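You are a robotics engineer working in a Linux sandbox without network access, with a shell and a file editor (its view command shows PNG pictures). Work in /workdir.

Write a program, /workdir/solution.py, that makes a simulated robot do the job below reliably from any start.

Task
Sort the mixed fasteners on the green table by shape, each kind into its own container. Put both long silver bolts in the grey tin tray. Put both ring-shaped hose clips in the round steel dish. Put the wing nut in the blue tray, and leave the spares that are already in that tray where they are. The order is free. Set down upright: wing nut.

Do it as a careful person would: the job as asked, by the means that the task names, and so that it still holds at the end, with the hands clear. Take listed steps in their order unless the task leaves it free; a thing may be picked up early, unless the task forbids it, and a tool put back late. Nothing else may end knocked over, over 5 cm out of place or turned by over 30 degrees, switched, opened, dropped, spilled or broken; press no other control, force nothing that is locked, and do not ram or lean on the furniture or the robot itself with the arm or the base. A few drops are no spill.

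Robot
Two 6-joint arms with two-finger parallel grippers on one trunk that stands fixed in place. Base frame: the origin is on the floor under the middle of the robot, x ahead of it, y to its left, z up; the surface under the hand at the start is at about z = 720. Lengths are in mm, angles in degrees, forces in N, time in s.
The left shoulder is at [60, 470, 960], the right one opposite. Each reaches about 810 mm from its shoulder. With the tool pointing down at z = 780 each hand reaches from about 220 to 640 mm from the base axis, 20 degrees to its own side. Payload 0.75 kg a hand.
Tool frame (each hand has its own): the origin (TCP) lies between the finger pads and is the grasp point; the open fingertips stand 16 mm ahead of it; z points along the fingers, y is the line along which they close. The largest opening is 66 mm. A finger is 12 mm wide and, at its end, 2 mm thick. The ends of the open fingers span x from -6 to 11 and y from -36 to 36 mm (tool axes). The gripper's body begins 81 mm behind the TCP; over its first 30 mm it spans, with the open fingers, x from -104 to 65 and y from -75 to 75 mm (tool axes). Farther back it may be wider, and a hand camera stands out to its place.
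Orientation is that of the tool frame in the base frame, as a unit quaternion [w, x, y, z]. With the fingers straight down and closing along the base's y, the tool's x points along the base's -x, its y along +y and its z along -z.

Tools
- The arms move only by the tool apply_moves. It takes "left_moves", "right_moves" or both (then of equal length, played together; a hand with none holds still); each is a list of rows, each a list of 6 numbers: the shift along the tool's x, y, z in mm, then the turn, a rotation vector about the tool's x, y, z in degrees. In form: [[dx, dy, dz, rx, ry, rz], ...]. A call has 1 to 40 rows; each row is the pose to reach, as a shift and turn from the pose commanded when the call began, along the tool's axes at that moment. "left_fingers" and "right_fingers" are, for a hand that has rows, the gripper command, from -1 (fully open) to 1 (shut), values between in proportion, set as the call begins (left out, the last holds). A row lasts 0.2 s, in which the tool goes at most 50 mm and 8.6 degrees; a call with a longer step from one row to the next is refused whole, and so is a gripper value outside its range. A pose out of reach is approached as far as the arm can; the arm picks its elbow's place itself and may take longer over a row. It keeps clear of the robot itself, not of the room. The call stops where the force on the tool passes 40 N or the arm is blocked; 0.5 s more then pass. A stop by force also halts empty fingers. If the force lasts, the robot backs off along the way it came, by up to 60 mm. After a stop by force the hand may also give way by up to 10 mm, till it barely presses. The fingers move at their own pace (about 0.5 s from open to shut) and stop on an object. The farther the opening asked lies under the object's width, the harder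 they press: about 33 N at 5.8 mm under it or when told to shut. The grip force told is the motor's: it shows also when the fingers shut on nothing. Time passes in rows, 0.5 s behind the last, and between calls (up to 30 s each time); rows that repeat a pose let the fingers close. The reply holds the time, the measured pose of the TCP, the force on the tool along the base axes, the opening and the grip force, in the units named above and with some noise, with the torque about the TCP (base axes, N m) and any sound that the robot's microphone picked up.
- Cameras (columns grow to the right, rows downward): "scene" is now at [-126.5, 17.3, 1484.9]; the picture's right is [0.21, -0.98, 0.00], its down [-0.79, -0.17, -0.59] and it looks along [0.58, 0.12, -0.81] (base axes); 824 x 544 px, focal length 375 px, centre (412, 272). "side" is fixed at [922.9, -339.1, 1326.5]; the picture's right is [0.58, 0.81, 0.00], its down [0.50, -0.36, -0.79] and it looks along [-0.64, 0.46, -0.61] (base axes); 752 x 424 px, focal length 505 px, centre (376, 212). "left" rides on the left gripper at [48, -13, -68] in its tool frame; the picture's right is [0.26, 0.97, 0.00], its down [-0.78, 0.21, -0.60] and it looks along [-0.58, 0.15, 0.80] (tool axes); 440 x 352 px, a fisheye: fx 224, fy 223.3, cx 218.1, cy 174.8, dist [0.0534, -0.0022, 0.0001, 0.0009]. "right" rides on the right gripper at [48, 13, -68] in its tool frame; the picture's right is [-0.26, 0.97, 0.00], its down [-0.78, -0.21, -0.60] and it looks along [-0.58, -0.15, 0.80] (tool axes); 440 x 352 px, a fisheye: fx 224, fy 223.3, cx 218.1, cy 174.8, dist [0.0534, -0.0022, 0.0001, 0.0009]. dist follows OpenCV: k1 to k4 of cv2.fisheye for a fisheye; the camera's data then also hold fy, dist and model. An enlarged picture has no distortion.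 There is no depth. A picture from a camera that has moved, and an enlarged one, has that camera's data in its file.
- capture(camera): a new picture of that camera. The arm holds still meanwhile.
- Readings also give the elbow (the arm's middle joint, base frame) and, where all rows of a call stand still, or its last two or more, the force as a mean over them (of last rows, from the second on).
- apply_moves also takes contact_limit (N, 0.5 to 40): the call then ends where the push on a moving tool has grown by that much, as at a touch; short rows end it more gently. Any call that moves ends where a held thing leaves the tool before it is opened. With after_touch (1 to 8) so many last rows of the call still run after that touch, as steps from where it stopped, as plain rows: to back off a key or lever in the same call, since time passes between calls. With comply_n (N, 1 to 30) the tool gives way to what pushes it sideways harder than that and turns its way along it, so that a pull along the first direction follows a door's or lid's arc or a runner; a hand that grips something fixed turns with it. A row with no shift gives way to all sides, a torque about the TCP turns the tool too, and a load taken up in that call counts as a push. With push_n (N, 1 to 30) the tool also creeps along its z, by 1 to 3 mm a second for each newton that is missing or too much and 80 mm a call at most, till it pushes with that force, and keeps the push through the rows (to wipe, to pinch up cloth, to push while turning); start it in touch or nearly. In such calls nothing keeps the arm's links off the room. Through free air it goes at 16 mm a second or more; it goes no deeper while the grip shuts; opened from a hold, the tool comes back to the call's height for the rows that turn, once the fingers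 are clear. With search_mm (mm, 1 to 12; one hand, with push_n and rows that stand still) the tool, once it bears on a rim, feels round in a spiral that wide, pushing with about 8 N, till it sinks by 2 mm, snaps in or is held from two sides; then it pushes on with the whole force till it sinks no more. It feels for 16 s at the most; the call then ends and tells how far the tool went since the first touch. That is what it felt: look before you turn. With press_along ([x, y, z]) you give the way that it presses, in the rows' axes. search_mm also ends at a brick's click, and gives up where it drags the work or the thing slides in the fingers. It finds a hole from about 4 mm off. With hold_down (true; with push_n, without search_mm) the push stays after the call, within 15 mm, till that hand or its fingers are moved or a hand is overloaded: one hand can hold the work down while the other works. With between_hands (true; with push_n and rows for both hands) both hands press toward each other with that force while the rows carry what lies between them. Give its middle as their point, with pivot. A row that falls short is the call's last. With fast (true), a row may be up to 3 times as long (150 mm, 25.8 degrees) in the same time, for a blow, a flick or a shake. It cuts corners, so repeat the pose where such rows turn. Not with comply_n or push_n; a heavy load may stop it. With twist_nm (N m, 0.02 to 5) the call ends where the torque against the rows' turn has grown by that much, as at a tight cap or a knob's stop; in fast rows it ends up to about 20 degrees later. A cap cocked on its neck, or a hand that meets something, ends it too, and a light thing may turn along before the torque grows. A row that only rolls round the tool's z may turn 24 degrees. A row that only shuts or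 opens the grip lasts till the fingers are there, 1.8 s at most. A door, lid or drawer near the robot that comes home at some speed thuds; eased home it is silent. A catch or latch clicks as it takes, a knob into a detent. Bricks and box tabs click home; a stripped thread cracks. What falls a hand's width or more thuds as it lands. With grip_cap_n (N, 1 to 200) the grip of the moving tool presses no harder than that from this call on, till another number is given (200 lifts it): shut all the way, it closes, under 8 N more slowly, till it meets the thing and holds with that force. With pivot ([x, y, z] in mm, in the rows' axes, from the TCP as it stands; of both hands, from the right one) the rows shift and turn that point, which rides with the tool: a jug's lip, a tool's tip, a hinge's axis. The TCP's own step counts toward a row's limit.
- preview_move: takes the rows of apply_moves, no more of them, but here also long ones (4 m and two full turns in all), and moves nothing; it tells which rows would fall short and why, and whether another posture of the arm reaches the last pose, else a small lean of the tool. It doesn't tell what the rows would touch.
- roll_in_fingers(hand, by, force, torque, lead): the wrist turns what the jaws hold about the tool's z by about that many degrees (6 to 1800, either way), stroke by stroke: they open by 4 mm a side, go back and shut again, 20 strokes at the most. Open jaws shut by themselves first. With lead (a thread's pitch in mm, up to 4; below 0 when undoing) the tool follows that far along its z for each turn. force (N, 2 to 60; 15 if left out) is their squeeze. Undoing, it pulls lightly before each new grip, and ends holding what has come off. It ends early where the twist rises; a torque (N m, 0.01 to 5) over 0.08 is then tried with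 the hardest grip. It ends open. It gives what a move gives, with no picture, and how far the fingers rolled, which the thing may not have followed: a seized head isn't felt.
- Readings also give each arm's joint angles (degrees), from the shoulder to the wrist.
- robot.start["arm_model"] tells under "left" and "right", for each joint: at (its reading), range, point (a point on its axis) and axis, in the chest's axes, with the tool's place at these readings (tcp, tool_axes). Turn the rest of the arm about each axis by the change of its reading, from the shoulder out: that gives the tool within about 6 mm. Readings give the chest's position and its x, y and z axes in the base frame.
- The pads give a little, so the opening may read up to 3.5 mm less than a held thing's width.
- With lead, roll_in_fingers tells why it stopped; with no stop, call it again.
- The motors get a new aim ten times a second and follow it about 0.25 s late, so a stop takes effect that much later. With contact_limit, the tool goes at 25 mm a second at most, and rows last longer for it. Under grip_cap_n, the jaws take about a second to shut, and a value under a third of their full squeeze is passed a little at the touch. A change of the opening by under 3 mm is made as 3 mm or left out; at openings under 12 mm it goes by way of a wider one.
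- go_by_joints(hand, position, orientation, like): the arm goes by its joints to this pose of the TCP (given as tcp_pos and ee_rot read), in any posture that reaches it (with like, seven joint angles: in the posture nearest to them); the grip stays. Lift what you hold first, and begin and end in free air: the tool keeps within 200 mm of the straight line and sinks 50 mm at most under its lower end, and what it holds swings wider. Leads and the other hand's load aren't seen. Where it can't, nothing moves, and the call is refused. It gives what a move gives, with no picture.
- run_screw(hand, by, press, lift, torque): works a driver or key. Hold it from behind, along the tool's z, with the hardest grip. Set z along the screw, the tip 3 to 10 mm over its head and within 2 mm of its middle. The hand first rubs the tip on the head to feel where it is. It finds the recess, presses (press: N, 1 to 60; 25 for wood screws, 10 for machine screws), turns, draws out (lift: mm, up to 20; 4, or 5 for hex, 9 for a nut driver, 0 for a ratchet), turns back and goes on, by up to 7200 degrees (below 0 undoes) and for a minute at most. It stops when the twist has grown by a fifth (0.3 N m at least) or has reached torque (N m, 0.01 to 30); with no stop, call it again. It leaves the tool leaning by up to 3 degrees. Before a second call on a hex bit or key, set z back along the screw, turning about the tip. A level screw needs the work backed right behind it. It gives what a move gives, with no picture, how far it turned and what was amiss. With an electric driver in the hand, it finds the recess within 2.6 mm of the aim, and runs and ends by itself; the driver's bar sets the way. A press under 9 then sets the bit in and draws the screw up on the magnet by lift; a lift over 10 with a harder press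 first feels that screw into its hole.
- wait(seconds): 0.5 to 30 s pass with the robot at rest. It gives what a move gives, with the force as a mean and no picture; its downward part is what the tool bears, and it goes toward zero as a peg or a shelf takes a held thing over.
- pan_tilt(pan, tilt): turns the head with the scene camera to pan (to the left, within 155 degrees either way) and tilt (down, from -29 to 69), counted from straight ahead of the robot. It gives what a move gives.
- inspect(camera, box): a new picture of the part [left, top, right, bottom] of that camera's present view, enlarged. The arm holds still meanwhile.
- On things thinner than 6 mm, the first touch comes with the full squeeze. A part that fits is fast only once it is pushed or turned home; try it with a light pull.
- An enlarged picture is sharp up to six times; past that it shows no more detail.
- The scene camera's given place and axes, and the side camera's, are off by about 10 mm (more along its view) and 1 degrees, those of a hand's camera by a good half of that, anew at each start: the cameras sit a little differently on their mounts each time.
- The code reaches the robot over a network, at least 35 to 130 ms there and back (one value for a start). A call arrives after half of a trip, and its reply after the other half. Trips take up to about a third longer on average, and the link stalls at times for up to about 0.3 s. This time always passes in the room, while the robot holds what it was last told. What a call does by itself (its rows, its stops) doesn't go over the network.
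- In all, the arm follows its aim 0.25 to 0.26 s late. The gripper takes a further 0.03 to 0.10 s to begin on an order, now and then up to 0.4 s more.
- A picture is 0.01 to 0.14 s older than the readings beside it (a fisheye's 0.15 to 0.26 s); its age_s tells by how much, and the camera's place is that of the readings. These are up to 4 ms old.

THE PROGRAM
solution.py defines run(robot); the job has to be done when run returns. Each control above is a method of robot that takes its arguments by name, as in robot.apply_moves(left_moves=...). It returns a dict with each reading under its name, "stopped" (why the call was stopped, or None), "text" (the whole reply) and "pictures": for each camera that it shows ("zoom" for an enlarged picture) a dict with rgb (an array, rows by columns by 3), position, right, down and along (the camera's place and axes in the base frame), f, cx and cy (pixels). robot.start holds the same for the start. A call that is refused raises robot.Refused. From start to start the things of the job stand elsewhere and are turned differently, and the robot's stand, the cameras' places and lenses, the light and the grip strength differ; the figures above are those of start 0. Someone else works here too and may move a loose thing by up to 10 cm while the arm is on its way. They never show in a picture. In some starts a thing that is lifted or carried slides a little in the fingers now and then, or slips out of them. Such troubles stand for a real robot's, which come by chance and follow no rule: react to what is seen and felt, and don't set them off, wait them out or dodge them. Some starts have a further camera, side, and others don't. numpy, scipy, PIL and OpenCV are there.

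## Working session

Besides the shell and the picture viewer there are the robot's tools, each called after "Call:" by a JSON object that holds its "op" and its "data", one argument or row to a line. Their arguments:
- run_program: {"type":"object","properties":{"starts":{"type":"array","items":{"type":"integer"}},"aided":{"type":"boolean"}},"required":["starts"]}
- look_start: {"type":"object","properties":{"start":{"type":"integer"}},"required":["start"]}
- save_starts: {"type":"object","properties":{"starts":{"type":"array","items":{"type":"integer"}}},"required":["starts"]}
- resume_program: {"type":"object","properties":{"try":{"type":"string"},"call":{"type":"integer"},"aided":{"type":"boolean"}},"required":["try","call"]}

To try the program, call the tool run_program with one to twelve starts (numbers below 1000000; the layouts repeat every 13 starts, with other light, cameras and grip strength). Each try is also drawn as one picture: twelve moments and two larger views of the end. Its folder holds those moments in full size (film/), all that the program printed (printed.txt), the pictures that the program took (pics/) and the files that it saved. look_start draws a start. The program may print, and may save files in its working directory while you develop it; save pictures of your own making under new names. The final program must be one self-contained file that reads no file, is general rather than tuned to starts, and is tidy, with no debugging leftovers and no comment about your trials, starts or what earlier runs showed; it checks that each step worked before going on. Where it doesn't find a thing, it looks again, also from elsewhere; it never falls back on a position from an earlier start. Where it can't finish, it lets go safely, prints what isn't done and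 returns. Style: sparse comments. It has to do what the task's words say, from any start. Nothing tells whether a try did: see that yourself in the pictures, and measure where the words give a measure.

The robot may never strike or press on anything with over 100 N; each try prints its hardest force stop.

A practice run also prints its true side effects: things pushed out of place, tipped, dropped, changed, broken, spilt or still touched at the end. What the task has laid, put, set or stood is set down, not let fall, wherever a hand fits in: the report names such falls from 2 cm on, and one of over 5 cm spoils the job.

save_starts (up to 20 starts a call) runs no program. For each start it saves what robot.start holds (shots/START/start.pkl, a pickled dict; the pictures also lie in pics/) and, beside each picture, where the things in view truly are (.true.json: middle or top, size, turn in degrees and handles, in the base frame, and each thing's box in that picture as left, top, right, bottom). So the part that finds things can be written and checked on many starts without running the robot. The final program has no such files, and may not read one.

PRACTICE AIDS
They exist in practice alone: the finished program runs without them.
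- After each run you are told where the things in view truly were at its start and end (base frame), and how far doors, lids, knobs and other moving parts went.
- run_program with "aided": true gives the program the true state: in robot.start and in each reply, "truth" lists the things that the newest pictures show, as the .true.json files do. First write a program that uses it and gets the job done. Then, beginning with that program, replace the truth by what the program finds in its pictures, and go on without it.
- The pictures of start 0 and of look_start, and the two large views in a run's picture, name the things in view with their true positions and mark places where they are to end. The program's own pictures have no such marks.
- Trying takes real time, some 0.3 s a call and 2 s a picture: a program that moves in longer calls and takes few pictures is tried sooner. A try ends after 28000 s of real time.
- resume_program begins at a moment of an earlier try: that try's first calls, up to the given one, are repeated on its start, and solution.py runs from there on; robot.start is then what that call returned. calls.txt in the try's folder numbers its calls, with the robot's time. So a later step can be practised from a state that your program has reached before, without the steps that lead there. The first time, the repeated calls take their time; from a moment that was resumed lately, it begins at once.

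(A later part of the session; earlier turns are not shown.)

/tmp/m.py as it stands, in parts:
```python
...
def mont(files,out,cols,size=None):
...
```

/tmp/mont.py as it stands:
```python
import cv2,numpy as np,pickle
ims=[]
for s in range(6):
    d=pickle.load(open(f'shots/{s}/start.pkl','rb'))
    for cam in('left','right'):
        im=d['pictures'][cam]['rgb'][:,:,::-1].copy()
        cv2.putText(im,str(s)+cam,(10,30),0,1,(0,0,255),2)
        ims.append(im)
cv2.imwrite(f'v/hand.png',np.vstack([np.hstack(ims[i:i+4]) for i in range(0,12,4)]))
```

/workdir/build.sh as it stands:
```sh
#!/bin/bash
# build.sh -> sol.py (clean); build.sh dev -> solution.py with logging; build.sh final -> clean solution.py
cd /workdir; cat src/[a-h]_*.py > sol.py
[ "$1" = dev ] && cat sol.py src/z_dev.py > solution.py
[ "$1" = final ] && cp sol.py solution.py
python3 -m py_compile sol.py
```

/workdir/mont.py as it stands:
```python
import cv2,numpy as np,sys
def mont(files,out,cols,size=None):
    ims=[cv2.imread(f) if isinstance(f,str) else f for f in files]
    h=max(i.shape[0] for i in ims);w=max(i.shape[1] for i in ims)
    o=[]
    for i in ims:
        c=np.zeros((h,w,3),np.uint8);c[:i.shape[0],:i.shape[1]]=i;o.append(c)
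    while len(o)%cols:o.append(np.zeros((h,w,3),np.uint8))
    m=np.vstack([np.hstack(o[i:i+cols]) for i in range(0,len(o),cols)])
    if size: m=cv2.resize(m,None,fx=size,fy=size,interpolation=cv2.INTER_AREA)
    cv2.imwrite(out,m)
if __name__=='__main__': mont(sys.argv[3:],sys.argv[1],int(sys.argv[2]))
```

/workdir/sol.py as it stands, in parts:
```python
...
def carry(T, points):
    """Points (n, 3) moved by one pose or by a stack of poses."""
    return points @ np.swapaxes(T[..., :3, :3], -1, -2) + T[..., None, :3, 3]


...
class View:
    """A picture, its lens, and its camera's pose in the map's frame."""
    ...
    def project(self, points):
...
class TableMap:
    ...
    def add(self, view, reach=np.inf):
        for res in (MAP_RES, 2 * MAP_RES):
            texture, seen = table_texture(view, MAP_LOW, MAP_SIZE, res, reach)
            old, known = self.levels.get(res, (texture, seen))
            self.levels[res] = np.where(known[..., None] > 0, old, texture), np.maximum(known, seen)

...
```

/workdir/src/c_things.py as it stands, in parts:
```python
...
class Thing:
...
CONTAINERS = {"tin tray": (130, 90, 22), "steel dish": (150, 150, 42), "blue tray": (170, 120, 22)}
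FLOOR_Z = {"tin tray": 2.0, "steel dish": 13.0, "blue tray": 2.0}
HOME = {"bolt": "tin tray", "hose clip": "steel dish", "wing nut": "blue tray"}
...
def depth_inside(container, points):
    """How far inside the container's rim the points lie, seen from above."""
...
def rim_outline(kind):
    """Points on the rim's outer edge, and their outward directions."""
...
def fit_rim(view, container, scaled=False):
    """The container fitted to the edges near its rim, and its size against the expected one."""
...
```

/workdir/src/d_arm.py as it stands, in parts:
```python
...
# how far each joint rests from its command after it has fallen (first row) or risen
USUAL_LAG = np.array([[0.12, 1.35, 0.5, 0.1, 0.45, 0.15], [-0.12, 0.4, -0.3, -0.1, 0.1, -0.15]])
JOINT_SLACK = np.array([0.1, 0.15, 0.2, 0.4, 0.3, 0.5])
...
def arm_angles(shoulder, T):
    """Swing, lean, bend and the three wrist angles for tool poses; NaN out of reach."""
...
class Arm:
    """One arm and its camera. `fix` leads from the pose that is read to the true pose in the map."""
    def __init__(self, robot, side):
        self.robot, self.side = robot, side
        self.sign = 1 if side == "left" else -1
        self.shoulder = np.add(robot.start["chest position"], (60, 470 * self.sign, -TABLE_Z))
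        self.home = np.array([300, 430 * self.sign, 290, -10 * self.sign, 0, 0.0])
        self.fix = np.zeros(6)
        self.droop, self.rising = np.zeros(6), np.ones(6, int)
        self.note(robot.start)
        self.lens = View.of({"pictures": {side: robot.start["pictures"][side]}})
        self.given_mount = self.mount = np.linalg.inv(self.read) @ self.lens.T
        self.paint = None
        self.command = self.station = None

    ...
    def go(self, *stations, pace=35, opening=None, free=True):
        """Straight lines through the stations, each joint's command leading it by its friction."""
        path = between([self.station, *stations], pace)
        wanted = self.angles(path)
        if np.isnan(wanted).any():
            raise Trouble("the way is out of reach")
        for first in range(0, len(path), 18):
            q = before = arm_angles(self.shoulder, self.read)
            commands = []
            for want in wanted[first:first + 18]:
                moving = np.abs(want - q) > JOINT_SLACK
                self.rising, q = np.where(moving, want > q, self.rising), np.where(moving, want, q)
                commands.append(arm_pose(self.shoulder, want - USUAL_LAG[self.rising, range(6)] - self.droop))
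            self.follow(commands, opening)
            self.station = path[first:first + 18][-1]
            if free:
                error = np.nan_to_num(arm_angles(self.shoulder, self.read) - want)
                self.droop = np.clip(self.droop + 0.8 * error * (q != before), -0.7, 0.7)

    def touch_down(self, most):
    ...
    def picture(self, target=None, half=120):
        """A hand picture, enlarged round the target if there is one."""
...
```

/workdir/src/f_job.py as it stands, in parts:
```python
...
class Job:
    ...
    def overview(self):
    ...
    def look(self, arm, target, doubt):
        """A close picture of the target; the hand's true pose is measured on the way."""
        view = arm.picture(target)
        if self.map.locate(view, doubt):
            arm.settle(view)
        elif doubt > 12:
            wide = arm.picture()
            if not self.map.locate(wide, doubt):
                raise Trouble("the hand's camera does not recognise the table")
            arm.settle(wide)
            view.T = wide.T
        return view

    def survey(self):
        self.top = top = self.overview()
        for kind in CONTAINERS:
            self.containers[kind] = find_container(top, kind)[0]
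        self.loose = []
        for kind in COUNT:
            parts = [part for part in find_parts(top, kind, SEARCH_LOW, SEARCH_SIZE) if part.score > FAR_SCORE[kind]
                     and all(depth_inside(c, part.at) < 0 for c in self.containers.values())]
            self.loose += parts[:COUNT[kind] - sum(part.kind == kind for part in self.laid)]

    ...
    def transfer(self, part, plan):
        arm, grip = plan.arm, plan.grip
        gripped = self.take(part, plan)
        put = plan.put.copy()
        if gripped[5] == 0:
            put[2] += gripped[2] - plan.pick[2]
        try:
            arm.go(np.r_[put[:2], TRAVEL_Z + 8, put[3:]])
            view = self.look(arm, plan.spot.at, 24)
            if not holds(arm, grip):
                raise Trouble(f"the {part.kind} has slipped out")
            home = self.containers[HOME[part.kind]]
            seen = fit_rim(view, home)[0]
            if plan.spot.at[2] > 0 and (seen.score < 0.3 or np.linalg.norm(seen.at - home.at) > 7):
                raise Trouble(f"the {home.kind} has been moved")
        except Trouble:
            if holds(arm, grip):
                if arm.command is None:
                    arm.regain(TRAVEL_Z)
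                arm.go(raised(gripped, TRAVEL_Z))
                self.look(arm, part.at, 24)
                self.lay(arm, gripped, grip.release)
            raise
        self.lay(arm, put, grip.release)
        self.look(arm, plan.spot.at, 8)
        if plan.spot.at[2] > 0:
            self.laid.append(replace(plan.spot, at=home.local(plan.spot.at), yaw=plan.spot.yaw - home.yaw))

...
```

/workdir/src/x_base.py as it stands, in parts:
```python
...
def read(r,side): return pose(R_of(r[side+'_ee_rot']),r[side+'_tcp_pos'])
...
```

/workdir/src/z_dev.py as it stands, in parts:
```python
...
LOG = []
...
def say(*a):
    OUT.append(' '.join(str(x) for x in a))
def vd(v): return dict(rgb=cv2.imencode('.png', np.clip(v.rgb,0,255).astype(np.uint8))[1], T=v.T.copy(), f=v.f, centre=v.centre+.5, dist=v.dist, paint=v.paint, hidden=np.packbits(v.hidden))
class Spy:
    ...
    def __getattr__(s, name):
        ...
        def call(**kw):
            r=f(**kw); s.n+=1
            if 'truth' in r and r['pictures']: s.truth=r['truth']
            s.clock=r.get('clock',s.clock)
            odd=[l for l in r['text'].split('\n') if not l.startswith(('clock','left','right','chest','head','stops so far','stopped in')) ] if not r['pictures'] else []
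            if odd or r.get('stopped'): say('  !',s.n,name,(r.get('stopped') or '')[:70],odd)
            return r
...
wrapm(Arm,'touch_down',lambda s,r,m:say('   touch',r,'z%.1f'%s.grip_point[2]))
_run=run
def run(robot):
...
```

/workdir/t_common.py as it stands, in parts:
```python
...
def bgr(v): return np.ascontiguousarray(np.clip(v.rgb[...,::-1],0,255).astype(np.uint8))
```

```bash
cd /workdir && cat > t_dev.py <<'EOF'
from t_common import *
def view_of(d):
    rgb=cv2.imdecode(d['rgb'],1)
    v=View(rgb,d['T'],d['f'],d['centre'],d['dist'],d['paint'])
    v.hidden=np.unpackbits(d['hidden'])[:v.hidden.size].reshape(v.hidden.shape)>0
    return v
def load(run): return pickle.load(open(f'runs/{run}/dev.pkl','rb'))
def dots(im,v,pts,c=(0,0,255),r=2):
    for p in v.project(np.asarray(pts,float)): cv2.circle(im,(int(np.clip(p[0],-99,9999)),int(np.clip(p[1],-99,9999))),r,c,-1)
EOF
cat > /tmp/t20.py <<'EOF'
import sys; sys.path.insert(0,'/workdir')
from t_dev import *
L=load('009_start0'); ims=[]
for e in L:
    if e[0]=='top': C={k:Thing(**c) for k,c in e[2].items()}
    else:
        v=view_of(e[2]); t=e[5]
        for c in C.values():
            if depth_inside(c,t)>0:
                s=fit_rim(v,c)[0]; print(c.kind,'z%.0f'%e[3][2,3],'w%.0f'%e[4],'%.2f'%s.score,s.at-c.at)
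                im=bgr(v); dots(im,v,carry(c.T,rim_outline(c.kind)[0])); dots(im,v,carry(s.T,rim_outline(c.kind)[0]),(0,255,0))
                ims.append(cv2.resize(im,(300,300)))
mont(ims,'v/a.png',6)
EOF
python /tmp/t20.py
```

```text
steel dish z70 w40 0.80 [ 0.  -0.1  0. ]
steel dish z51 w40 0.00 [0. 0. 0.]
steel dish z31 w40 0.00 [0. 0. 0.]
steel dish z70 w66 0.93 [ 0.3 -0.8  0. ]
steel dish z78 w40 0.33 [ 8.6 -4.7  0. ]
tin tray z64 w8 0.90 [ 0.2 -0.8  0. ]
tin tray z45 w8 0.65 [ 0.1 -0.5  0. ]
tin tray z22 w8 0.00 [0. 0. 0.]
tin tray z64 w40 1.00 [-0.3 -0.9  0. ]
steel dish z78 w40 0.00 [0. 0. 0.]
steel dish z78 w39 0.47 [0.6 0.8 0. ]
steel dish z46 w39 0.00 [0. 0. 0.]
steel dish z30 w39 0.00 [0. 0. 0.]
steel dish z67 w66 0.53 [0.1 1.4 0. ]
blue tray z79 w12 0.96 [-0.2 -0.7  0. ]
blue tray z33 w12 0.82 [0.5 0.2 0. ]
blue tray z20 w12 0.55 [ 1.8 -0.8  0. ]
blue tray z61 w41 0.85 [-1.2  0.6  0. ]
tin tray z63 w9 1.00 [ 0.3 -0.5  0. ]
tin tray z45 w9 1.00 [ 0.4 -0.1  0. ]
tin tray z25 w9 0.00 [0. 0. 0.]
tin tray z67 w40 1.00 [0.4 0.1 0. ]
```

View /workdir/v/a.png

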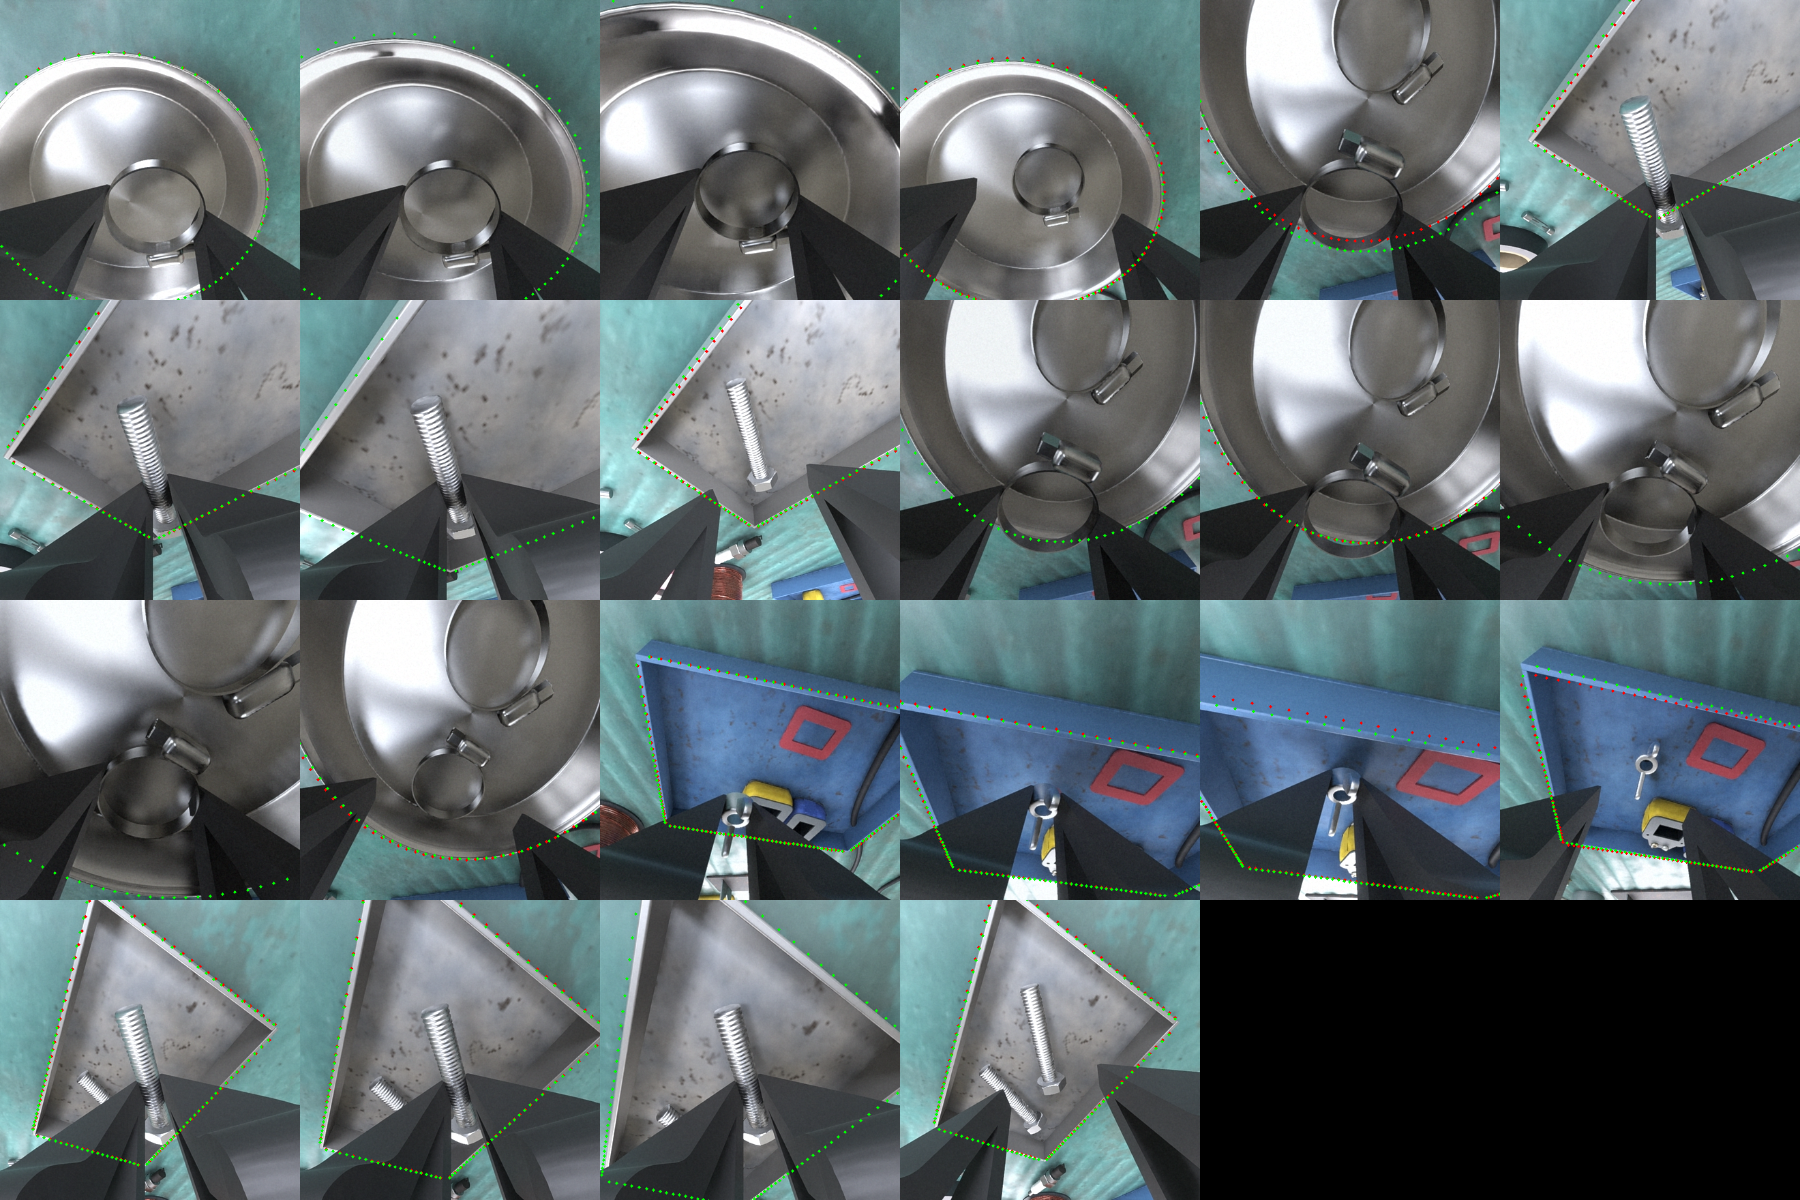

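```bash
cd /workdir && python - <<'EOF'
p='src/c_things.py'; s=open(p).read()
s=s.replace('"steel dish": 13.0','"steel dish": 14.0')
open(p,'w').write(s)
p='src/f_job.py'; s=open(p).read()
s=s.replace("""            view = self.look(arm, plan.spot.at, 24)
""","""            view = self.look(arm, None, 24)
""")
s=s.replace("elif doubt > 12:\n            wide = arm.picture()\n","elif doubt > 12:\n            wide = arm.picture()\n")
s=s.replace("""        self.top = top = self.overview()
""","""        self.top = top = self.overview()
        self.map.add(top)
""")
open(p,'w').write(s)
p='src/d_arm.py'; s=open(p).read()
s=s.replace("self.droop, self.rising = np.zeros(6), np.ones(6, int)","self.lag, self.rising = USUAL_LAG.copy(), np.ones(6, int)")
s=s.replace("want - USUAL_LAG[self.rising, range(6)] - self.droop","want - self.lag[self.rising, range(6)]")
s=s.replace("""                self.droop = np.clip(self.droop + 0.8 * error * (q != before), -0.7, 0.7)
""","""                self.lag[self.rising, range(6)] += 0.7 * error * (q != before)
                self.lag = np.clip(self.lag, USUAL_LAG - 1, USUAL_LAG + 1)
""")
s=s.replace("[0.12, 1.35, 0.5","[0.12, 1.8, 0.5")
open(p,'w').write(s)
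p='src/z_dev.py'; s=open(p).read()
s=s.replace("_run=run","""_follow=Arm.follow
def follow(self,commands,opening=None):
    q0=arm_angles(self.shoulder,self.read); c0=arm_angles(self.shoulder,self.command); z0=self.read[2,3]
    _follow(self,commands,opening)
    LOG.append(('move',self.side,q0,c0,arm_angles(self.shoulder,np.array(commands)),arm_angles(self.shoulder,self.read),z0,self.read[2,3],commands[-1][2,3],self.robot.force[self.side],self.opening))
Arm.follow=follow
_run=run""")
s=s.replace("            s.clock=r.get('clock',s.clock)\n","            s.clock=r.get('clock',s.clock)\n            if 'left_wrist_force' in r: s.force={k:r[k+'_wrist_force'] for k in ('left','right')}\n")
s=s.replace("OUT.append(' '.join(str(x) for x in a))","OUT.append(' '.join(str(x) for x in a).replace('array',''))")
s=s.replace("cv2.imencode('.png', np.clip(v.rgb,0,255).astype(np.uint8))[1]","cv2.imencode('.png', np.clip(v.rgb,0,255).round().astype(np.uint8))[1]")
open(p,'w').write(s)
EOF
./build.sh dev; df -h /workdir | tail -1; du -sh runs/009_start0 runs/009_start0/*
```

```text
/dev/vda        252G  2.5G   79G   3% /
91M	runs/009_start0
```

Call:
{"op": "run_program", "data": {
  "starts": [2,3,4,5,6,7],
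  "aided": true
}}

```text
start 2: the program ran to its end; ended at 428 s after 382 calls; force stops 0; side effects: none; picture: runs/010_start2/film.png
truly, at the start (base frame, mm): bolt middle [273.0, 27.0, 729.0], turned -110.0 degrees; tin scrap tray middle [388.0, -118.0, 731.0], turned -164.0 degrees; bolt middle [490.0, 24.0, 729.0], turned -7.0 degrees; hose clip middle [353.0, 278.0, 726.0], turned 75.0 degrees; steel parts dish middle [526.0, 259.0, 744.0], turned -7.0 degrees; hose clip middle [429.0, 141.0, 726.0], turned 91.0 degrees; wing nut middle [324.0, 36.0, 730.0], turned -179.0 degrees; blue spares tray middle [595.0, 80.0, 731.0], turned 90.0 degrees; spark plug middle [582.0, -68.0, 728.0], turned 160.0 degrees; clear glass fuse middle [565.0, -190.0, 723.0], turned 110.0 degrees; blue spare coil middle [567.0, 25.0, 733.0], turned 98.0 degrees; blown glass fuse middle [595.0, -150.0, 723.0], turned 55.0 degrees; yellow spare coil middle [567.0, 78.0, 733.0], turned 84.0 degrees; black test probe middle [625.0, 385.0, 725.0], turned -180.0 degrees; multimeter dial middle [618.0, 485.0, 751.0], turned to -0.0 degrees (shut -48.0, open 48.0); copper wire reel middle [653.0, -47.0, 744.0], turned 100.0 degrees
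truly, at the end (base frame, mm): bolt middle [407.0, -113.0, 731.0], turned -102.0 degrees; tin scrap tray middle [387.0, -117.0, 731.0], turned -164.0 degrees; bolt middle [364.0, -118.0, 731.0], turned -62.0 degrees; hose clip middle [522.0, 281.0, 743.0], turned 77.0 degrees; steel parts dish middle [524.0, 260.0, 744.0], turned -6.0 degrees; hose clip middle [524.0, 229.0, 744.0], turned 35.0 degrees; wing nut middle [572.0, 127.0, 732.0], turned 150.0 degrees; blue spares tray middle [595.0, 81.0, 731.0], turned 90.0 degrees; multimeter dial middle [618.0, 485.0, 751.0], turned to -0.0 degrees (shut -48.0, open 48.0); pink multimeter middle [615.0, 485.0, 738.0], turned 90.0 degrees; pliers middle [582.0, -318.0, 728.0], turned 102.0 degrees; black test probe middle [625.0, 385.0, 725.0], turned -180.0 degrees
truly, parts that move: multimeter dial turns from -48 (shut) to 48 (open) degrees: -0 at the start, -0 to -0 on the way, -0 at the end
the steel dish has been moved; looking again
the steel dish has been moved; looking again
the hand does not settle over the hose clip; looking again
the hand's camera does not recognise the table; looking again
the wing nut is not where it was; looking again
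the hand's camera does not recognise the table; looking again

start 3: the program ran to its end; ended at 231 s after 198 calls; force stops 0; side effects: none; picture: runs/010_start3/film.png
truly, at the start (base frame, mm): bolt middle [268.0, -183.0, 729.0], turned -136.0 degrees; tin scrap tray middle [429.0, -291.0, 731.0], turned 92.0 degrees; bolt middle [397.0, -50.0, 729.0], turned -20.0 degrees; hose clip middle [300.0, 161.0, 726.0], turned 141.0 degrees; steel parts dish middle [435.0, 169.0, 741.0], turned 167.0 degrees; hose clip middle [280.0, 1.0, 726.0], turned 13.0 degrees; wing nut middle [234.0, -110.0, 730.0], turned -5.0 degrees; blue spares tray middle [601.0, -17.0, 731.0], turned 11.0 degrees; spark plug middle [532.0, -167.0, 728.0], turned 160.0 degrees; clear glass fuse middle [515.0, -290.0, 723.0], turned 110.0 degrees; blown glass fuse middle [545.0, -250.0, 723.0], turned 55.0 degrees; blue spare coil middle [541.0, 0.0, 733.0], turned 19.0 degrees; copper wire reel middle [603.0, -147.0, 744.0], turned 100.0 degrees; insulating tape middle [595.0, -265.0, 729.0], turned 90.0 degrees; yellow spare coil middle [594.0, 11.0, 733.0], turned 5.0 degrees; solder reel middle [600.0, -330.0, 733.0], turned 120.0 degrees
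truly, at the end (base frame, mm): bolt middle [427.0, -319.0, 731.0], turned -151.0 degrees; tin scrap tray middle [429.0, -291.0, 731.0], turned 92.0 degrees; bolt middle [430.0, -267.0, 731.0], turned 39.0 degrees; hose clip middle [421.0, 139.0, 740.0], turned 137.0 degrees; steel parts dish middle [435.0, 169.0, 741.0], turned 167.0 degrees; hose clip middle [437.0, 190.0, 740.0], turned 54.0 degrees; wing nut middle [582.0, -29.0, 732.0], turned -150.0 degrees; blue spares tray middle [601.0, -17.0, 731.0], turned 11.0 degrees; pliers middle [532.0, -417.0, 728.0], turned 102.0 degrees; multimeter dial middle [568.0, 385.0, 751.0], turned to -0.0 degrees (shut -48.0, open 48.0); pink multimeter middle [565.0, 385.0, 738.0], turned 90.0 degrees; clear glass fuse middle [515.0, -290.0, 723.0], turned 110.0 degrees; red test probe middle [575.0, 490.0, 725.0], turned -180.0 degrees; top left parts cabinet drawer middle [524.0, 761.0, 968.0], slid to 0.0 (shut 0.0, open 125.0); blown glass fuse middle [545.0, -250.0, 723.0], turned 55.0 degrees; solder reel middle [600.0, -330.0, 733.0], turned 120.0 degrees
truly, parts that move: multimeter dial turns from -48 (shut) to 48 (open) degrees: -0 at the start, -0 to -0 on the way, -0 at the end; top left parts cabinet drawer slides from 0 (shut) to 125 (open) mm: 0 at the start, 0 to 0 on the way, 0 at the end; second left parts cabinet drawer slides from 0 (shut) to 125 (open) mm: 0 at the start, 0 to 0 on the way, 0 at the end
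the hose clip has been moved; looking again

start 4: the program ran to its end; ended at 918 s after 787 calls; force stops 0; side effects: none; picture: runs/010_start4/film.png
truly, at the start (base frame, mm): bolt middle [230.0, -33.0, 729.0], turned 87.0 degrees; tin scrap tray middle [354.0, -166.0, 731.0], turned 76.0 degrees; bolt middle [398.0, -45.0, 729.0], turned 129.0 degrees; hose clip middle [300.0, 168.0, 726.0], turned -100.0 degrees; steel parts dish middle [359.0, 308.0, 741.0], turned -65.0 degrees; hose clip middle [391.0, 49.0, 726.0], turned -52.0 degrees; wing nut middle [451.0, 113.0, 730.0], turned -85.0 degrees; blue spares tray middle [592.0, 82.0, 731.0], turned 10.0 degrees; spark plug middle [532.0, -68.0, 728.0], turned 160.0 degrees; clear glass fuse middle [515.0, -190.0, 723.0], turned 110.0 degrees; blown glass fuse middle [545.0, -150.0, 723.0], turned 55.0 degrees; copper wire reel middle [603.0, -47.0, 744.0], turned 100.0 degrees; insulating tape middle [595.0, -165.0, 729.0], turned 90.0 degrees; blue spare coil middle [532.0, 100.0, 733.0], turned 18.0 degrees; spare fibre washer middle [544.0, 40.0, 722.0], turned 15.0 degrees; solder reel middle [600.0, -230.0, 733.0], turned 120.0 degrees
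truly, at the end (base frame, mm): bolt middle [230.0, -33.0, 729.0], turned 87.0 degrees; tin scrap tray middle [354.0, -166.0, 731.0], turned 76.0 degrees; bolt middle [349.0, -190.0, 731.0], turned -171.0 degrees; hose clip middle [369.0, 288.0, 740.0], turned -97.0 degrees; steel parts dish middle [359.0, 308.0, 741.0], turned -65.0 degrees; hose clip middle [356.0, 336.0, 740.0], turned -137.0 degrees; wing nut middle [454.0, 84.0, 730.0], turned -79.0 degrees; blue spares tray middle [592.0, 82.0, 731.0], turned 10.0 degrees; blue spare coil middle [532.0, 100.0, 733.0], turned 18.0 degrees; spare fibre washer middle [544.0, 40.0, 722.0], turned 15.0 degrees; yellow spare coil middle [585.0, 110.0, 733.0], turned 4.0 degrees; spare fibre washer middle [589.0, 50.0, 722.0], turned 3.0 degrees; spark plug middle [532.0, -68.0, 728.0], turned 160.0 degrees; copper wire reel middle [603.0, -47.0, 744.0], turned 100.0 degrees; blown glass fuse middle [545.0, -150.0, 723.0], turned 55.0 degrees; flux pot lid middle [635.0, -105.0, 723.0], turned 90.0 degrees
truly, parts that move: multimeter dial turns from -48 (shut) to 48 (open) degrees: -0 at the start, -0 to -0 on the way, -0 at the end
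the hand's camera does not recognise the table; looking again
the hand's camera does not recognise the table; looking again
the hand's camera does not recognise the table; looking again
the hand's camera does not recognise the table; looking again
the hand's camera does not recognise the table; looking again
the hand does not settle over the wing nut; looking again
the hand does not settle over the wing nut; looking again
the hand's camera does not recognise the table; looking again
the hand's camera does not recognise the table; looking again
the hand's camera does not recognise the table; looking again
the hand's camera does not recognise the table; looking again
the hand's camera does not recognise the table; looking again
the hand's camera does not recognise the table; looking again
the hand's camera does not recognise the table; looking again
the hand's camera does not recognise the table; looking again
the hand's camera does not recognise the table; looking again
the hand's camera does not recognise the table; looking again
the hand's camera does not recognise the table; looking again
the hand does not settle over the wing nut; looking again

start 5: the program ran to its end; ended at 193 s after 173 calls; force stops 0; side effects: none; picture: runs/010_start5/film.png
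truly, at the start (base frame, mm): bolt middle [219.0, -11.0, 729.0], turned 92.0 degrees; tin scrap tray middle [339.0, -226.0, 731.0], turned 138.0 degrees; bolt middle [439.0, -32.0, 729.0], turned -32.0 degrees; hose clip middle [318.0, 101.0, 726.0], turned -93.0 degrees; steel parts dish middle [385.0, 259.0, 741.0], turned -6.0 degrees; hose clip middle [409.0, 132.0, 726.0], turned -104.0 degrees; wing nut middle [341.0, -38.0, 730.0], turned 34.0 degrees; blue spares tray middle [580.0, 72.0, 732.0], turned -120.0 degrees; spare fibre washer middle [558.0, 95.0, 724.0], turned -127.0 degrees; black test probe middle [575.0, 335.0, 725.0], turned -180.0 degrees; yellow spare coil middle [605.0, 59.0, 734.0], turned -126.0 degrees; blue spare coil middle [633.0, 106.0, 734.0], turned -112.0 degrees; spark plug middle [532.0, -118.0, 728.0], turned 160.0 degrees; multimeter dial middle [568.0, 435.0, 751.0], turned to -0.0 degrees (shut -48.0, open 48.0); clear glass fuse middle [515.0, -240.0, 723.0], turned 110.0 degrees; pink multimeter middle [565.0, 435.0, 738.0], turned 90.0 degrees
truly, at the end (base frame, mm): bolt middle [219.0, -11.0, 729.0], turned 92.0 degrees; tin scrap tray middle [339.0, -226.0, 731.0], turned 138.0 degrees; bolt middle [353.0, -242.0, 731.0], turned 41.0 degrees; hose clip middle [387.0, 289.0, 740.0], turned 177.0 degrees; steel parts dish middle [385.0, 259.0, 741.0], turned -6.0 degrees; hose clip middle [398.0, 235.0, 740.0], turned -93.0 degrees; wing nut middle [553.0, 50.0, 732.0], turned -40.0 degrees; blue spares tray middle [579.0, 71.0, 731.0], turned -120.0 degrees; multimeter dial middle [568.0, 435.0, 751.0], turned to -0.0 degrees (shut -48.0, open 48.0); pliers middle [532.0, -368.0, 728.0], turned 102.0 degrees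; pink multimeter middle [565.0, 435.0, 738.0], turned 90.0 degrees; clear glass fuse middle [515.0, -240.0, 723.0], turned 110.0 degrees; red test probe middle [575.0, 540.0, 725.0], turned 180.0 degrees; black test probe middle [575.0, 335.0, 725.0], turned -180.0 degrees; top left parts cabinet drawer middle [524.0, 811.0, 968.0], slid to 0.0 (shut 0.0, open 125.0); solder reel middle [600.0, -280.0, 733.0], turned 120.0 degrees
truly, parts that move: multimeter dial turns from -48 (shut) to 48 (open) degrees: -0 at the start, -0 to -0 on the way, -0 at the end; top left parts cabinet drawer slides from 0 (shut) to 125 (open) mm: 0 at the start, 0 to 0 on the way, 0 at the end; second left parts cabinet drawer slides from 0 (shut) to 125 (open) mm: 0 at the start, 0 to 0 on the way, 0 at the end
the wing nut has been moved; looking again

start 6: the program ran to its end; ended at 232 s after 199 calls; force stops 0; side effects: none; picture: runs/010_start6/film.png
truly, at the start (base frame, mm): bolt middle [320.0, -180.0, 729.0], turned 0.0 degrees; tin scrap tray middle [430.0, -130.0, 731.0], turned 90.0 degrees; bolt middle [333.0, 27.0, 729.0], turned -37.0 degrees; hose clip middle [297.0, 248.0, 726.0], turned 92.0 degrees; steel parts dish middle [418.0, 265.0, 741.0], turned 177.0 degrees; hose clip middle [412.0, 43.0, 726.0], turned 144.0 degrees; wing nut middle [359.0, -28.0, 730.0], turned -6.0 degrees; blue spares tray middle [616.0, 86.0, 731.0], turned 131.0 degrees; black test probe middle [575.0, 335.0, 725.0], turned -180.0 degrees; multimeter dial middle [568.0, 435.0, 751.0], turned to -0.0 degrees (shut -48.0, open 48.0); pink multimeter middle [565.0, 435.0, 738.0], turned 90.0 degrees; spark plug middle [532.0, -118.0, 728.0],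 turned 160.0 degrees; yellow spare coil middle [596.0, 67.0, 733.0], turned 125.0 degrees; clear glass fuse middle [515.0, -240.0, 723.0], turned 110.0 degrees; blown glass fuse middle [545.0, -200.0, 723.0], turned 55.0 degrees; spare fibre washer middle [645.0, 100.0, 722.0], turned 124.0 degrees
truly, at the end (base frame, mm): bolt middle [430.0, -158.0, 731.0], turned 29.0 degrees; tin scrap tray middle [430.0, -131.0, 731.0], turned 90.0 degrees; bolt middle [428.0, -109.0, 731.0], turned -142.0 degrees; hose clip middle [384.0, 278.0, 740.0], turned 108.0 degrees; steel parts dish middle [418.0, 265.0, 741.0], turned 177.0 degrees; hose clip middle [444.0, 269.0, 740.0], turned -133.0 degrees; wing nut middle [576.0, 105.0, 732.0], turned -20.0 degrees; blue spares tray middle [616.0, 87.0, 731.0], turned 131.0 degrees; multimeter dial middle [568.0, 435.0, 751.0], turned to -0.0 degrees (shut -48.0, open 48.0); pliers middle [532.0, -368.0, 728.0], turned 102.0 degrees; pink multimeter middle [565.0, 435.0, 738.0], turned 90.0 degrees; clear glass fuse middle [515.0, -240.0, 723.0], turned 110.0 degrees; black test probe middle [575.0, 335.0, 725.0], turned -180.0 degrees; red test probe middle [575.0, 540.0, 725.0], turned 180.0 degrees; solder reel middle [600.0, -280.0, 733.0], turned 120.0 degrees; top left parts cabinet drawer middle [524.0, 811.0, 968.0], slid to 0.0 (shut 0.0, open 125.0)
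truly, parts that move: multimeter dial turns from -48 (shut) to 48 (open) degrees: -0 at the start, -0 to -0 on the way, -0 at the end; top left parts cabinet drawer slides from 0 (shut) to 125 (open) mm: 0 at the start, 0 to 0 on the way, 0 at the end
the left arm was stopped; looking again
the left arm was stopped; looking again

start 7: the program ran to its end; ended at 209 s after 187 calls; force stops 0; side effects: none; picture: runs/010_start7/film.png
truly, at the start (base frame, mm): bolt middle [255.0, -123.0, 729.0], turned -86.0 degrees; tin scrap tray middle [399.0, -158.0, 731.0], turned -55.0 degrees; bolt middle [292.0, -42.0, 729.0], turned -107.0 degrees; hose clip middle [271.0, 66.0, 726.0], turned -10.0 degrees; steel parts dish middle [368.0, 367.0, 741.0], turned -140.0 degrees; hose clip middle [390.0, 116.0, 726.0], turned -179.0 degrees; wing nut middle [396.0, 174.0, 730.0], turned 125.0 degrees; blue spares tray middle [635.0, 113.0, 731.0], turned -122.0 degrees; spark plug middle [532.0, -68.0, 728.0], turned 160.0 degrees; black test probe middle [575.0, 385.0, 725.0], turned -180.0 degrees; clear glass fuse middle [515.0, -190.0, 723.0], turned 110.0 degrees; multimeter dial middle [568.0, 485.0, 751.0], turned to -0.0 degrees (shut -48.0, open 48.0); blown glass fuse middle [545.0, -150.0, 723.0], turned 55.0 degrees; pink multimeter middle [565.0, 485.0, 738.0], turned 90.0 degrees; copper wire reel middle [603.0, -47.0, 744.0], turned 100.0 degrees; insulating tape middle [595.0, -165.0, 729.0], turned 90.0 degrees
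truly, at the end (base frame, mm): bolt middle [412.0, -177.0, 731.0], turned -111.0 degrees; tin scrap tray middle [399.0, -158.0, 731.0], turned -55.0 degrees; bolt middle [383.0, -138.0, 731.0], turned -121.0 degrees; hose clip middle [337.0, 362.0, 740.0], turned 55.0 degrees; steel parts dish middle [368.0, 368.0, 741.0], turned -141.0 degrees; hose clip middle [391.0, 378.0, 740.0], turned -125.0 degrees; wing nut middle [612.0, 100.0, 732.0], turned 140.0 degrees; blue spares tray middle [637.0, 112.0, 731.0], turned -122.0 degrees; multimeter dial middle [568.0, 485.0, 751.0], turned to -0.0 degrees (shut -48.0, open 48.0); pliers middle [532.0, -318.0, 728.0], turned 102.0 degrees; pink multimeter middle [565.0, 485.0, 738.0], turned 90.0 degrees; black test probe middle [575.0, 385.0, 725.0], turned -180.0 degrees; clear glass fuse middle [515.0, -190.0, 723.0], turned 110.0 degrees; red test probe middle [575.0, 590.0, 725.0], turned 180.0 degrees
truly, parts that move: multimeter dial turns from -48 (shut) to 48 (open) degrees: -0 at the start, -0 to -0 on the way, -0 at the end
```

```bash
cd /workdir && cut -c1-120 runs/010_start4/dev.txt | sed -n '3p;48,62p'; echo ...; cut -c1-120 runs/010_start4/dev.txt | grep -B11 'not settle' | head -24; echo; cut -c1-120 runs/010_start2/dev.txt | grep -B10 'not settle';  cut -c1-120 runs/010_start2/dev.txt | grep -B2 'recognise'; grep -B3 '!' runs/010_start6/dev.txt | cut -c1-130
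```

```text
cal [(([-2.9, -6.8,  1.2, -0.2, -1.7, -0.1]), ([-8. ,  0.1,  5. ])), (([-5. , -1.8,  2.8,  0.7,  0.5, -4.9]), ([ 6.4, 10
>> the hand's camera does not recognise the table; looking again
survey 163 t196 [('bolt', ([ 690., -199.]), 0.76), ('wing', ([450., 106.]), 0.87)]
 plan wing nut left 48 [450. 106.   9. -85.  39.   0.] [620.  58.  11. -40.  39.   0.]
   look 166 z63 err [ 1.6 -0.5  0.3] dfix [ 0.4  0.2  0.2 -0.1 -0.3  0.3] w30.4
   look 168 z27 err [2.2 3.  1. ] dfix [-0.3 -0.1 -0.2  0.   0.2 -0.2] w30.4
   look 171 z9 err [ 1.4 -0.4  1.1] dfix [-0.1  0.1 -0.1  0.1 -0.2  0. ] w30.4
   fingers 0 ->11.7
   look 178 z64 err [1.7 0.7 0.5] dfix [ 0.9 -0.1  0.2 -0.1 -0.   0. ] w11.7
   look 180 z26 err [-0.2 -0.5  3.1] dfix [-0.9  0.2  0.   0.   0.1 -0.1] w11.7
   touch True z10.7
   look 187 z10 err [2.8 2.1 0.5] dfix [-0.4 -0.2 -0.2 -0.2 -0.1  0.2] w11.7
>> the hand's camera does not recognise the table; looking again
survey 198 t237 [('bolt', ([ 690., -199.]), 0.76), ('wing', ([453., 105.]), 0.83)]
 plan wing nut left 48 [453. 105.   9. -84.  39.   0.] [620.  58.  11. -40.  39.   0.]
   look 201 z63 err [2.2 2.7 2.4] dfix [ 1.  -0.2  0.   0.3 -0.   0. ] w30.4
...
>> the hand's camera does not recognise the table; looking again
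survey 304 t359 [('bolt', ([ 690., -199.]), 0.75), ('wing', ([451., 100.]), 0.84)]
 plan wing nut left 48 [451. 100.   9. -83.  39.   0.] [620.  58.  11. -40.  39.   0.]
   look 307 z63 err [-0.4 -1.4 -1.4] dfix [ 0.7 -0.   0.8  0.2 -0.1  0.1] w30.4
   look 309 z27 err [ 3.  -1.   0.5] dfix [-0.4  0.4 -0.7  0.1  0.2 -0.1] w30.4
   look 312 z9 err [ 0.1 -1.4 -0.8] dfix [-0.5 -0.4  0.   0.  -0.  -0.1] w30.4
   look 315 z9 err [2.4 1.9 3.9] dfix [-0.1 -0.  -0.1 -0.   0.   0. ] w30.4
   look 318 z9 err [3.2 2.3 3.9] dfix [-0.  0.  0.  0.  0.  0.] w30.4
   look 321 z9 err [2.3 3.2 4.7] dfix [ 0.3  0.3 -0.1 -0.   0.1 -0.1] w30.4
   look 324 z9 err [ 1.2 -1.   2.3] dfix [-0.1 -0.4  0.  -0.  -0.2  0.1] w30.4
   look 327 z9 err [2.2 1.9 4.8] dfix [ 0.4  0.5 -0.1 -0.   0.2 -0.1] w30.4
>> the hand does not settle over the wing nut; looking again
survey 337 t398 [('bolt', ([ 690., -199.]), 0.75), ('wing', ([451., 100.]), 0.83)]
 plan wing nut left 48 [451. 100.   9. -83.  39.   0.] [620.  58.  11. -40.  39.   0.]
   look 340 z63 err [ 4.7  4.6 13.4] dfix [ 0.2 -0.6  0.1 -0.1 -0.2  0.1] w30.4
   look 342 z27 err [1.7 2.2 4.3] dfix [-0.5  0.4  0.1  0.1  0.1 -0. ] w30.4
   look 345 z9 err [0.3 1.8 2.3] dfix [ 0.   0.1  0.  -0.  -0.  -0.1] w30.4
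   look 348 z9 err [0.8 0.5 2.4] dfix [-0.3 -0.5 -0.4  0.  -0.1  0.1] w30.4
   look 351 z9 err [-0.7  0.2  2.3] dfix [ 0.2  0.4  0.5  0.1  0.  -0. ] w30.4
   look 354 z9 err [0.6 1.4 3.7] dfix [-0.   0.2 -0.  -0.   0.1 -0. ] w30.4
   look 357 z9 err [2.4 0.5 4.8] dfix [-0.1 -0.1 -0.1 -0.  -0.   0. ] w30.4
   look 360 z9 err [1.8 0.8 4.7] dfix [ 0.2 -0.2 -0.2  0.   0.   0. ] w30.4
>> the hand does not settle over the wing nut; looking again
--

survey 160 t183 [('bolt', ([502.,  25.]), 0.8), ('hose', ([429., 141.]), 0.77), ('wing', ([328.,  35.]), 0.99)]
 plan hose clip left 17 [429. 141.   7.   7.   0.   0.] [538. 239.  21. -50.   0.   0.]
   look 163 z61 err [ 2.3 -0.6  0.8] dfix [ 0.2 -0.3  0.5 -0.3  0.2 -0.1] w62.1
   look 165 z25 err [-0.7  0.9 -0.1] dfix [-0.1  0.  -0.5  0.2 -0.   0. ] w62.1
   look 168 z7 err [ 3.8 -3.3  2.6] dfix [ 0.   0.4  0.1 -0.1 -0.1  0. ] w62.1
   look 171 z7 err [ 3.2 -3.3  3.7] dfix [ 0.   0.1  0.1 -0.1  0.1  0. ] w62.1
   look 174 z7 err [ 0.9 -1.7  2.9] dfix [ 0.3 -0.5  0.2  0.  -0.1 -0. ] w62.1
   look 177 z7 err [ 3.4 -2.6  5.5] dfix [-0.7  0.6 -0.7  0.1  0.   0. ] w62.1
   look 180 z7 err [ 2.2 -1.4  5. ] dfix [ 0.6 -0.4  0.3 -0.1 -0.  -0. ] w62.1
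   look 183 z7 err [0.9 0.6 3.7] dfix [-0.1  0.1  0.3 -0.   0.1  0. ] w62.1
>> the hand does not settle over the hose clip; looking again
   touch True z8.0
   look 250 z7 err [ 1.  -4.6  1.1] dfix [-0.1  0.1 -0.2  0.   0.1 -0. ] w11.5
>> the hand's camera does not recognise the table; looking again
--
   touch True z8.0
   look 295 z10 err [-0.2  0.3 -2. ] dfix [ 0.  -0.3 -0.1  0.1  0.2  0.1] w11.5
>> the hand's camera does not recognise the table; looking again
   look 29 z25 err [0.1 0.4 0.6] dfix [ 0.1 -0.2 -0.7  0.1 -0.1 -0.1] w62.2
   look 32 z7 err [ 0.1  0.1 -0.6] dfix [ 0.1  0.1 -0.2  0.   0.   0. ] w62.2
   fingers 0 ->40.0
  ! 35 apply_moves stopped in row 5 (left hand): the held thing left the tool; the comman []
--
   look 114 z25 err [-0.7 -1.6 -2.6] dfix [ 0.  -0.2 -0.2  0.2  0.1 -0. ] w61.8
   look 117 z7 err [0.2 0.6 0.2] dfix [ 0.2  0.2 -0.  -0.1  0.1 -0. ] w61.8
   fingers 0 ->40.0
  ! 120 apply_moves stopped in row 8 (left hand): the held thing left the tool; the comman []
```

```bash
cd /workdir && cat > /tmp/t21.py <<'EOF'
import sys; sys.path.insert(0,'/workdir')
from t_dev import *
import matplotlib; matplotlib.use('Agg')
EOF
python /tmp/t21.py 2>&1 | tail -1
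cat > /tmp/t21.py <<'EOF'
import sys; sys.path.insert(0,'/workdir')
from t_dev import *
M=[]
for r in sorted(glob.glob('runs/010_*')):
    for e in load(r[5:]):
        if e[0]=='move': M.append((r[-1],)+e[1:])
pickle.dump(M,open('/tmp/moves.pkl','wb'))
np.set_printoptions(precision=2)
for j in range(6):
  for side in ('left','right'):
    for sg in (-1,1):
        out=[]
        for st in '234567':
            v=[]
            for s,sd,q0,c0,C,q1,z0,z1,cz,F,w in M:
                if s!=st or sd!=side or z1<27: continue
                CC=np.vstack([c0,C]); 
                d=q1[j]-q0[j]; dl=CC[-1,j]-CC[max(len(CC)-3,0),j]
                if d*sg>0.7 and dl*sg>0: v.append(q1[j]-C[-1,j])
            out.append('%5.2f±%.2f'%(np.mean(v),np.std(v)) if len(v)>1 else '    -     ')
        print('q%d'%(j+1),side[0],'rise' if sg>0 else 'fall',*out)
EOF
python /tmp/t21.py
```

```text
ModuleNotFoundError: No module named 'matplotlib'
q1 l fall  0.09±0.10     -       0.11±0.12     -          -          -     
q1 l rise -0.15±0.06 -0.16±0.02 -0.13±0.19 -0.13±0.07 -0.13±0.05 -0.04±0.29
q1 r fall     -       0.21±0.07     -          -      -0.06±0.01  0.22±0.00
q1 r rise     -          -          -          -          -          -     
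q2 l fall  2.77±0.37  2.50±0.30  2.51±0.31  2.59±0.33  2.55±0.35  2.33±0.58
q2 l rise  0.24±0.34  0.25±0.16  0.32±0.25  0.18±0.21  0.48±0.17  0.26±0.16
q2 r fall  2.50±0.24  2.46±0.46  2.46±0.20  2.43±0.23  2.61±0.18  2.68±0.19
q2 r rise  0.39±0.24  0.35±0.14  0.36±0.12  0.42±0.12  0.29±0.20  0.33±0.10
q3 l fall  0.75±0.69  0.73±0.39  0.71±0.50  0.59±0.67  0.98±0.73  0.61±0.16
q3 l rise  0.22±0.56 -0.12±0.21  0.01±0.34 -0.01±0.43 -0.04±0.42  0.06±0.13
q3 r fall  0.73±0.30  0.79±0.16     -          -       1.02±0.21  0.65±0.25
q3 r rise  0.28±0.43 -0.04±0.12 -0.04±0.30 -0.20±0.05 -0.16±0.18 -0.25±0.22
q4 l fall  0.09±0.16     -       0.32±0.48  0.22±0.28 -0.10±0.07  0.23±0.10
q4 l rise -0.16±0.25 -0.01±0.05 -0.00±0.41 -0.11±0.05 -0.42±0.01 -0.16±0.26
q4 r fall     -       0.25±0.38     -       0.06±0.09     -       0.05±0.04
q4 r rise     -      -0.18±0.12     -      -0.11±0.05     -      -0.03±0.08
q5 l fall  0.19±0.32  0.15±0.25  0.26±0.24  0.26±0.36  0.29±0.17  0.18±0.17
q5 l rise -0.25±0.37 -0.09±0.30 -0.25±0.25 -0.27±0.44 -0.38±0.39 -0.24±0.35
q5 r fall  0.12±0.16  0.20±0.19  0.14±0.10  0.21±0.06  0.34±0.19  0.23±0.24
q5 r rise -0.34±0.25 -0.26±0.20 -0.34±0.33 -0.30±0.12 -0.27±0.20 -0.15±0.20
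q6 l fall  0.08±0.23  0.30±0.32  0.12±0.47 -0.13±0.07  0.36±0.03  0.24±0.25
q6 l rise -0.21±0.27  0.06±0.19 -0.20±0.52 -0.19±0.24 -0.08±0.19 -0.24±0.09
q6 r fall  0.01±0.11  0.20±0.33     -       0.26±0.01 -0.07±0.10 -0.08±0.21
q6 r rise     -      -0.39±0.39     -          -      -0.38±0.04 -0.03±0.23
```

```bash
cd /workdir && python -c "
from mont import mont
import cv2,glob
a=sorted(glob.glob('runs/010_start4/pics/*_left.png')); b=sorted(glob.glob('runs/010_start2/pics/*_left.png')+glob.glob('runs/010_start2/pics/*_right.png'))
print([x[-13:] for x in a[:14]],[x[-13:] for x in b])
mont([a[6],a[9]]+[x for x in b if 'left' in x][3:9],'v/a.png',4,0.9)"
```

```text
['/000_left.png', '/014_left.png', '/046_left.png', '/127_left.png', '/164_left.png', '/165_left.png', '/203_left.png', '/204_left.png', '/240_left.png', '/242_left.png', '/281_left.png', '/282_left.png', '/318_left.png', '/319_left.png'] ['/000_left.png', '000_right.png', '/013_left.png', '018_right.png', '/042_left.png', '080_right.png', '/122_left.png', '/161_left.png', '/235_left.png', '/270_left.png', '/271_left.png', '/319_left.png', '/320_left.png', '/361_left.png', '/401_left.png']
```

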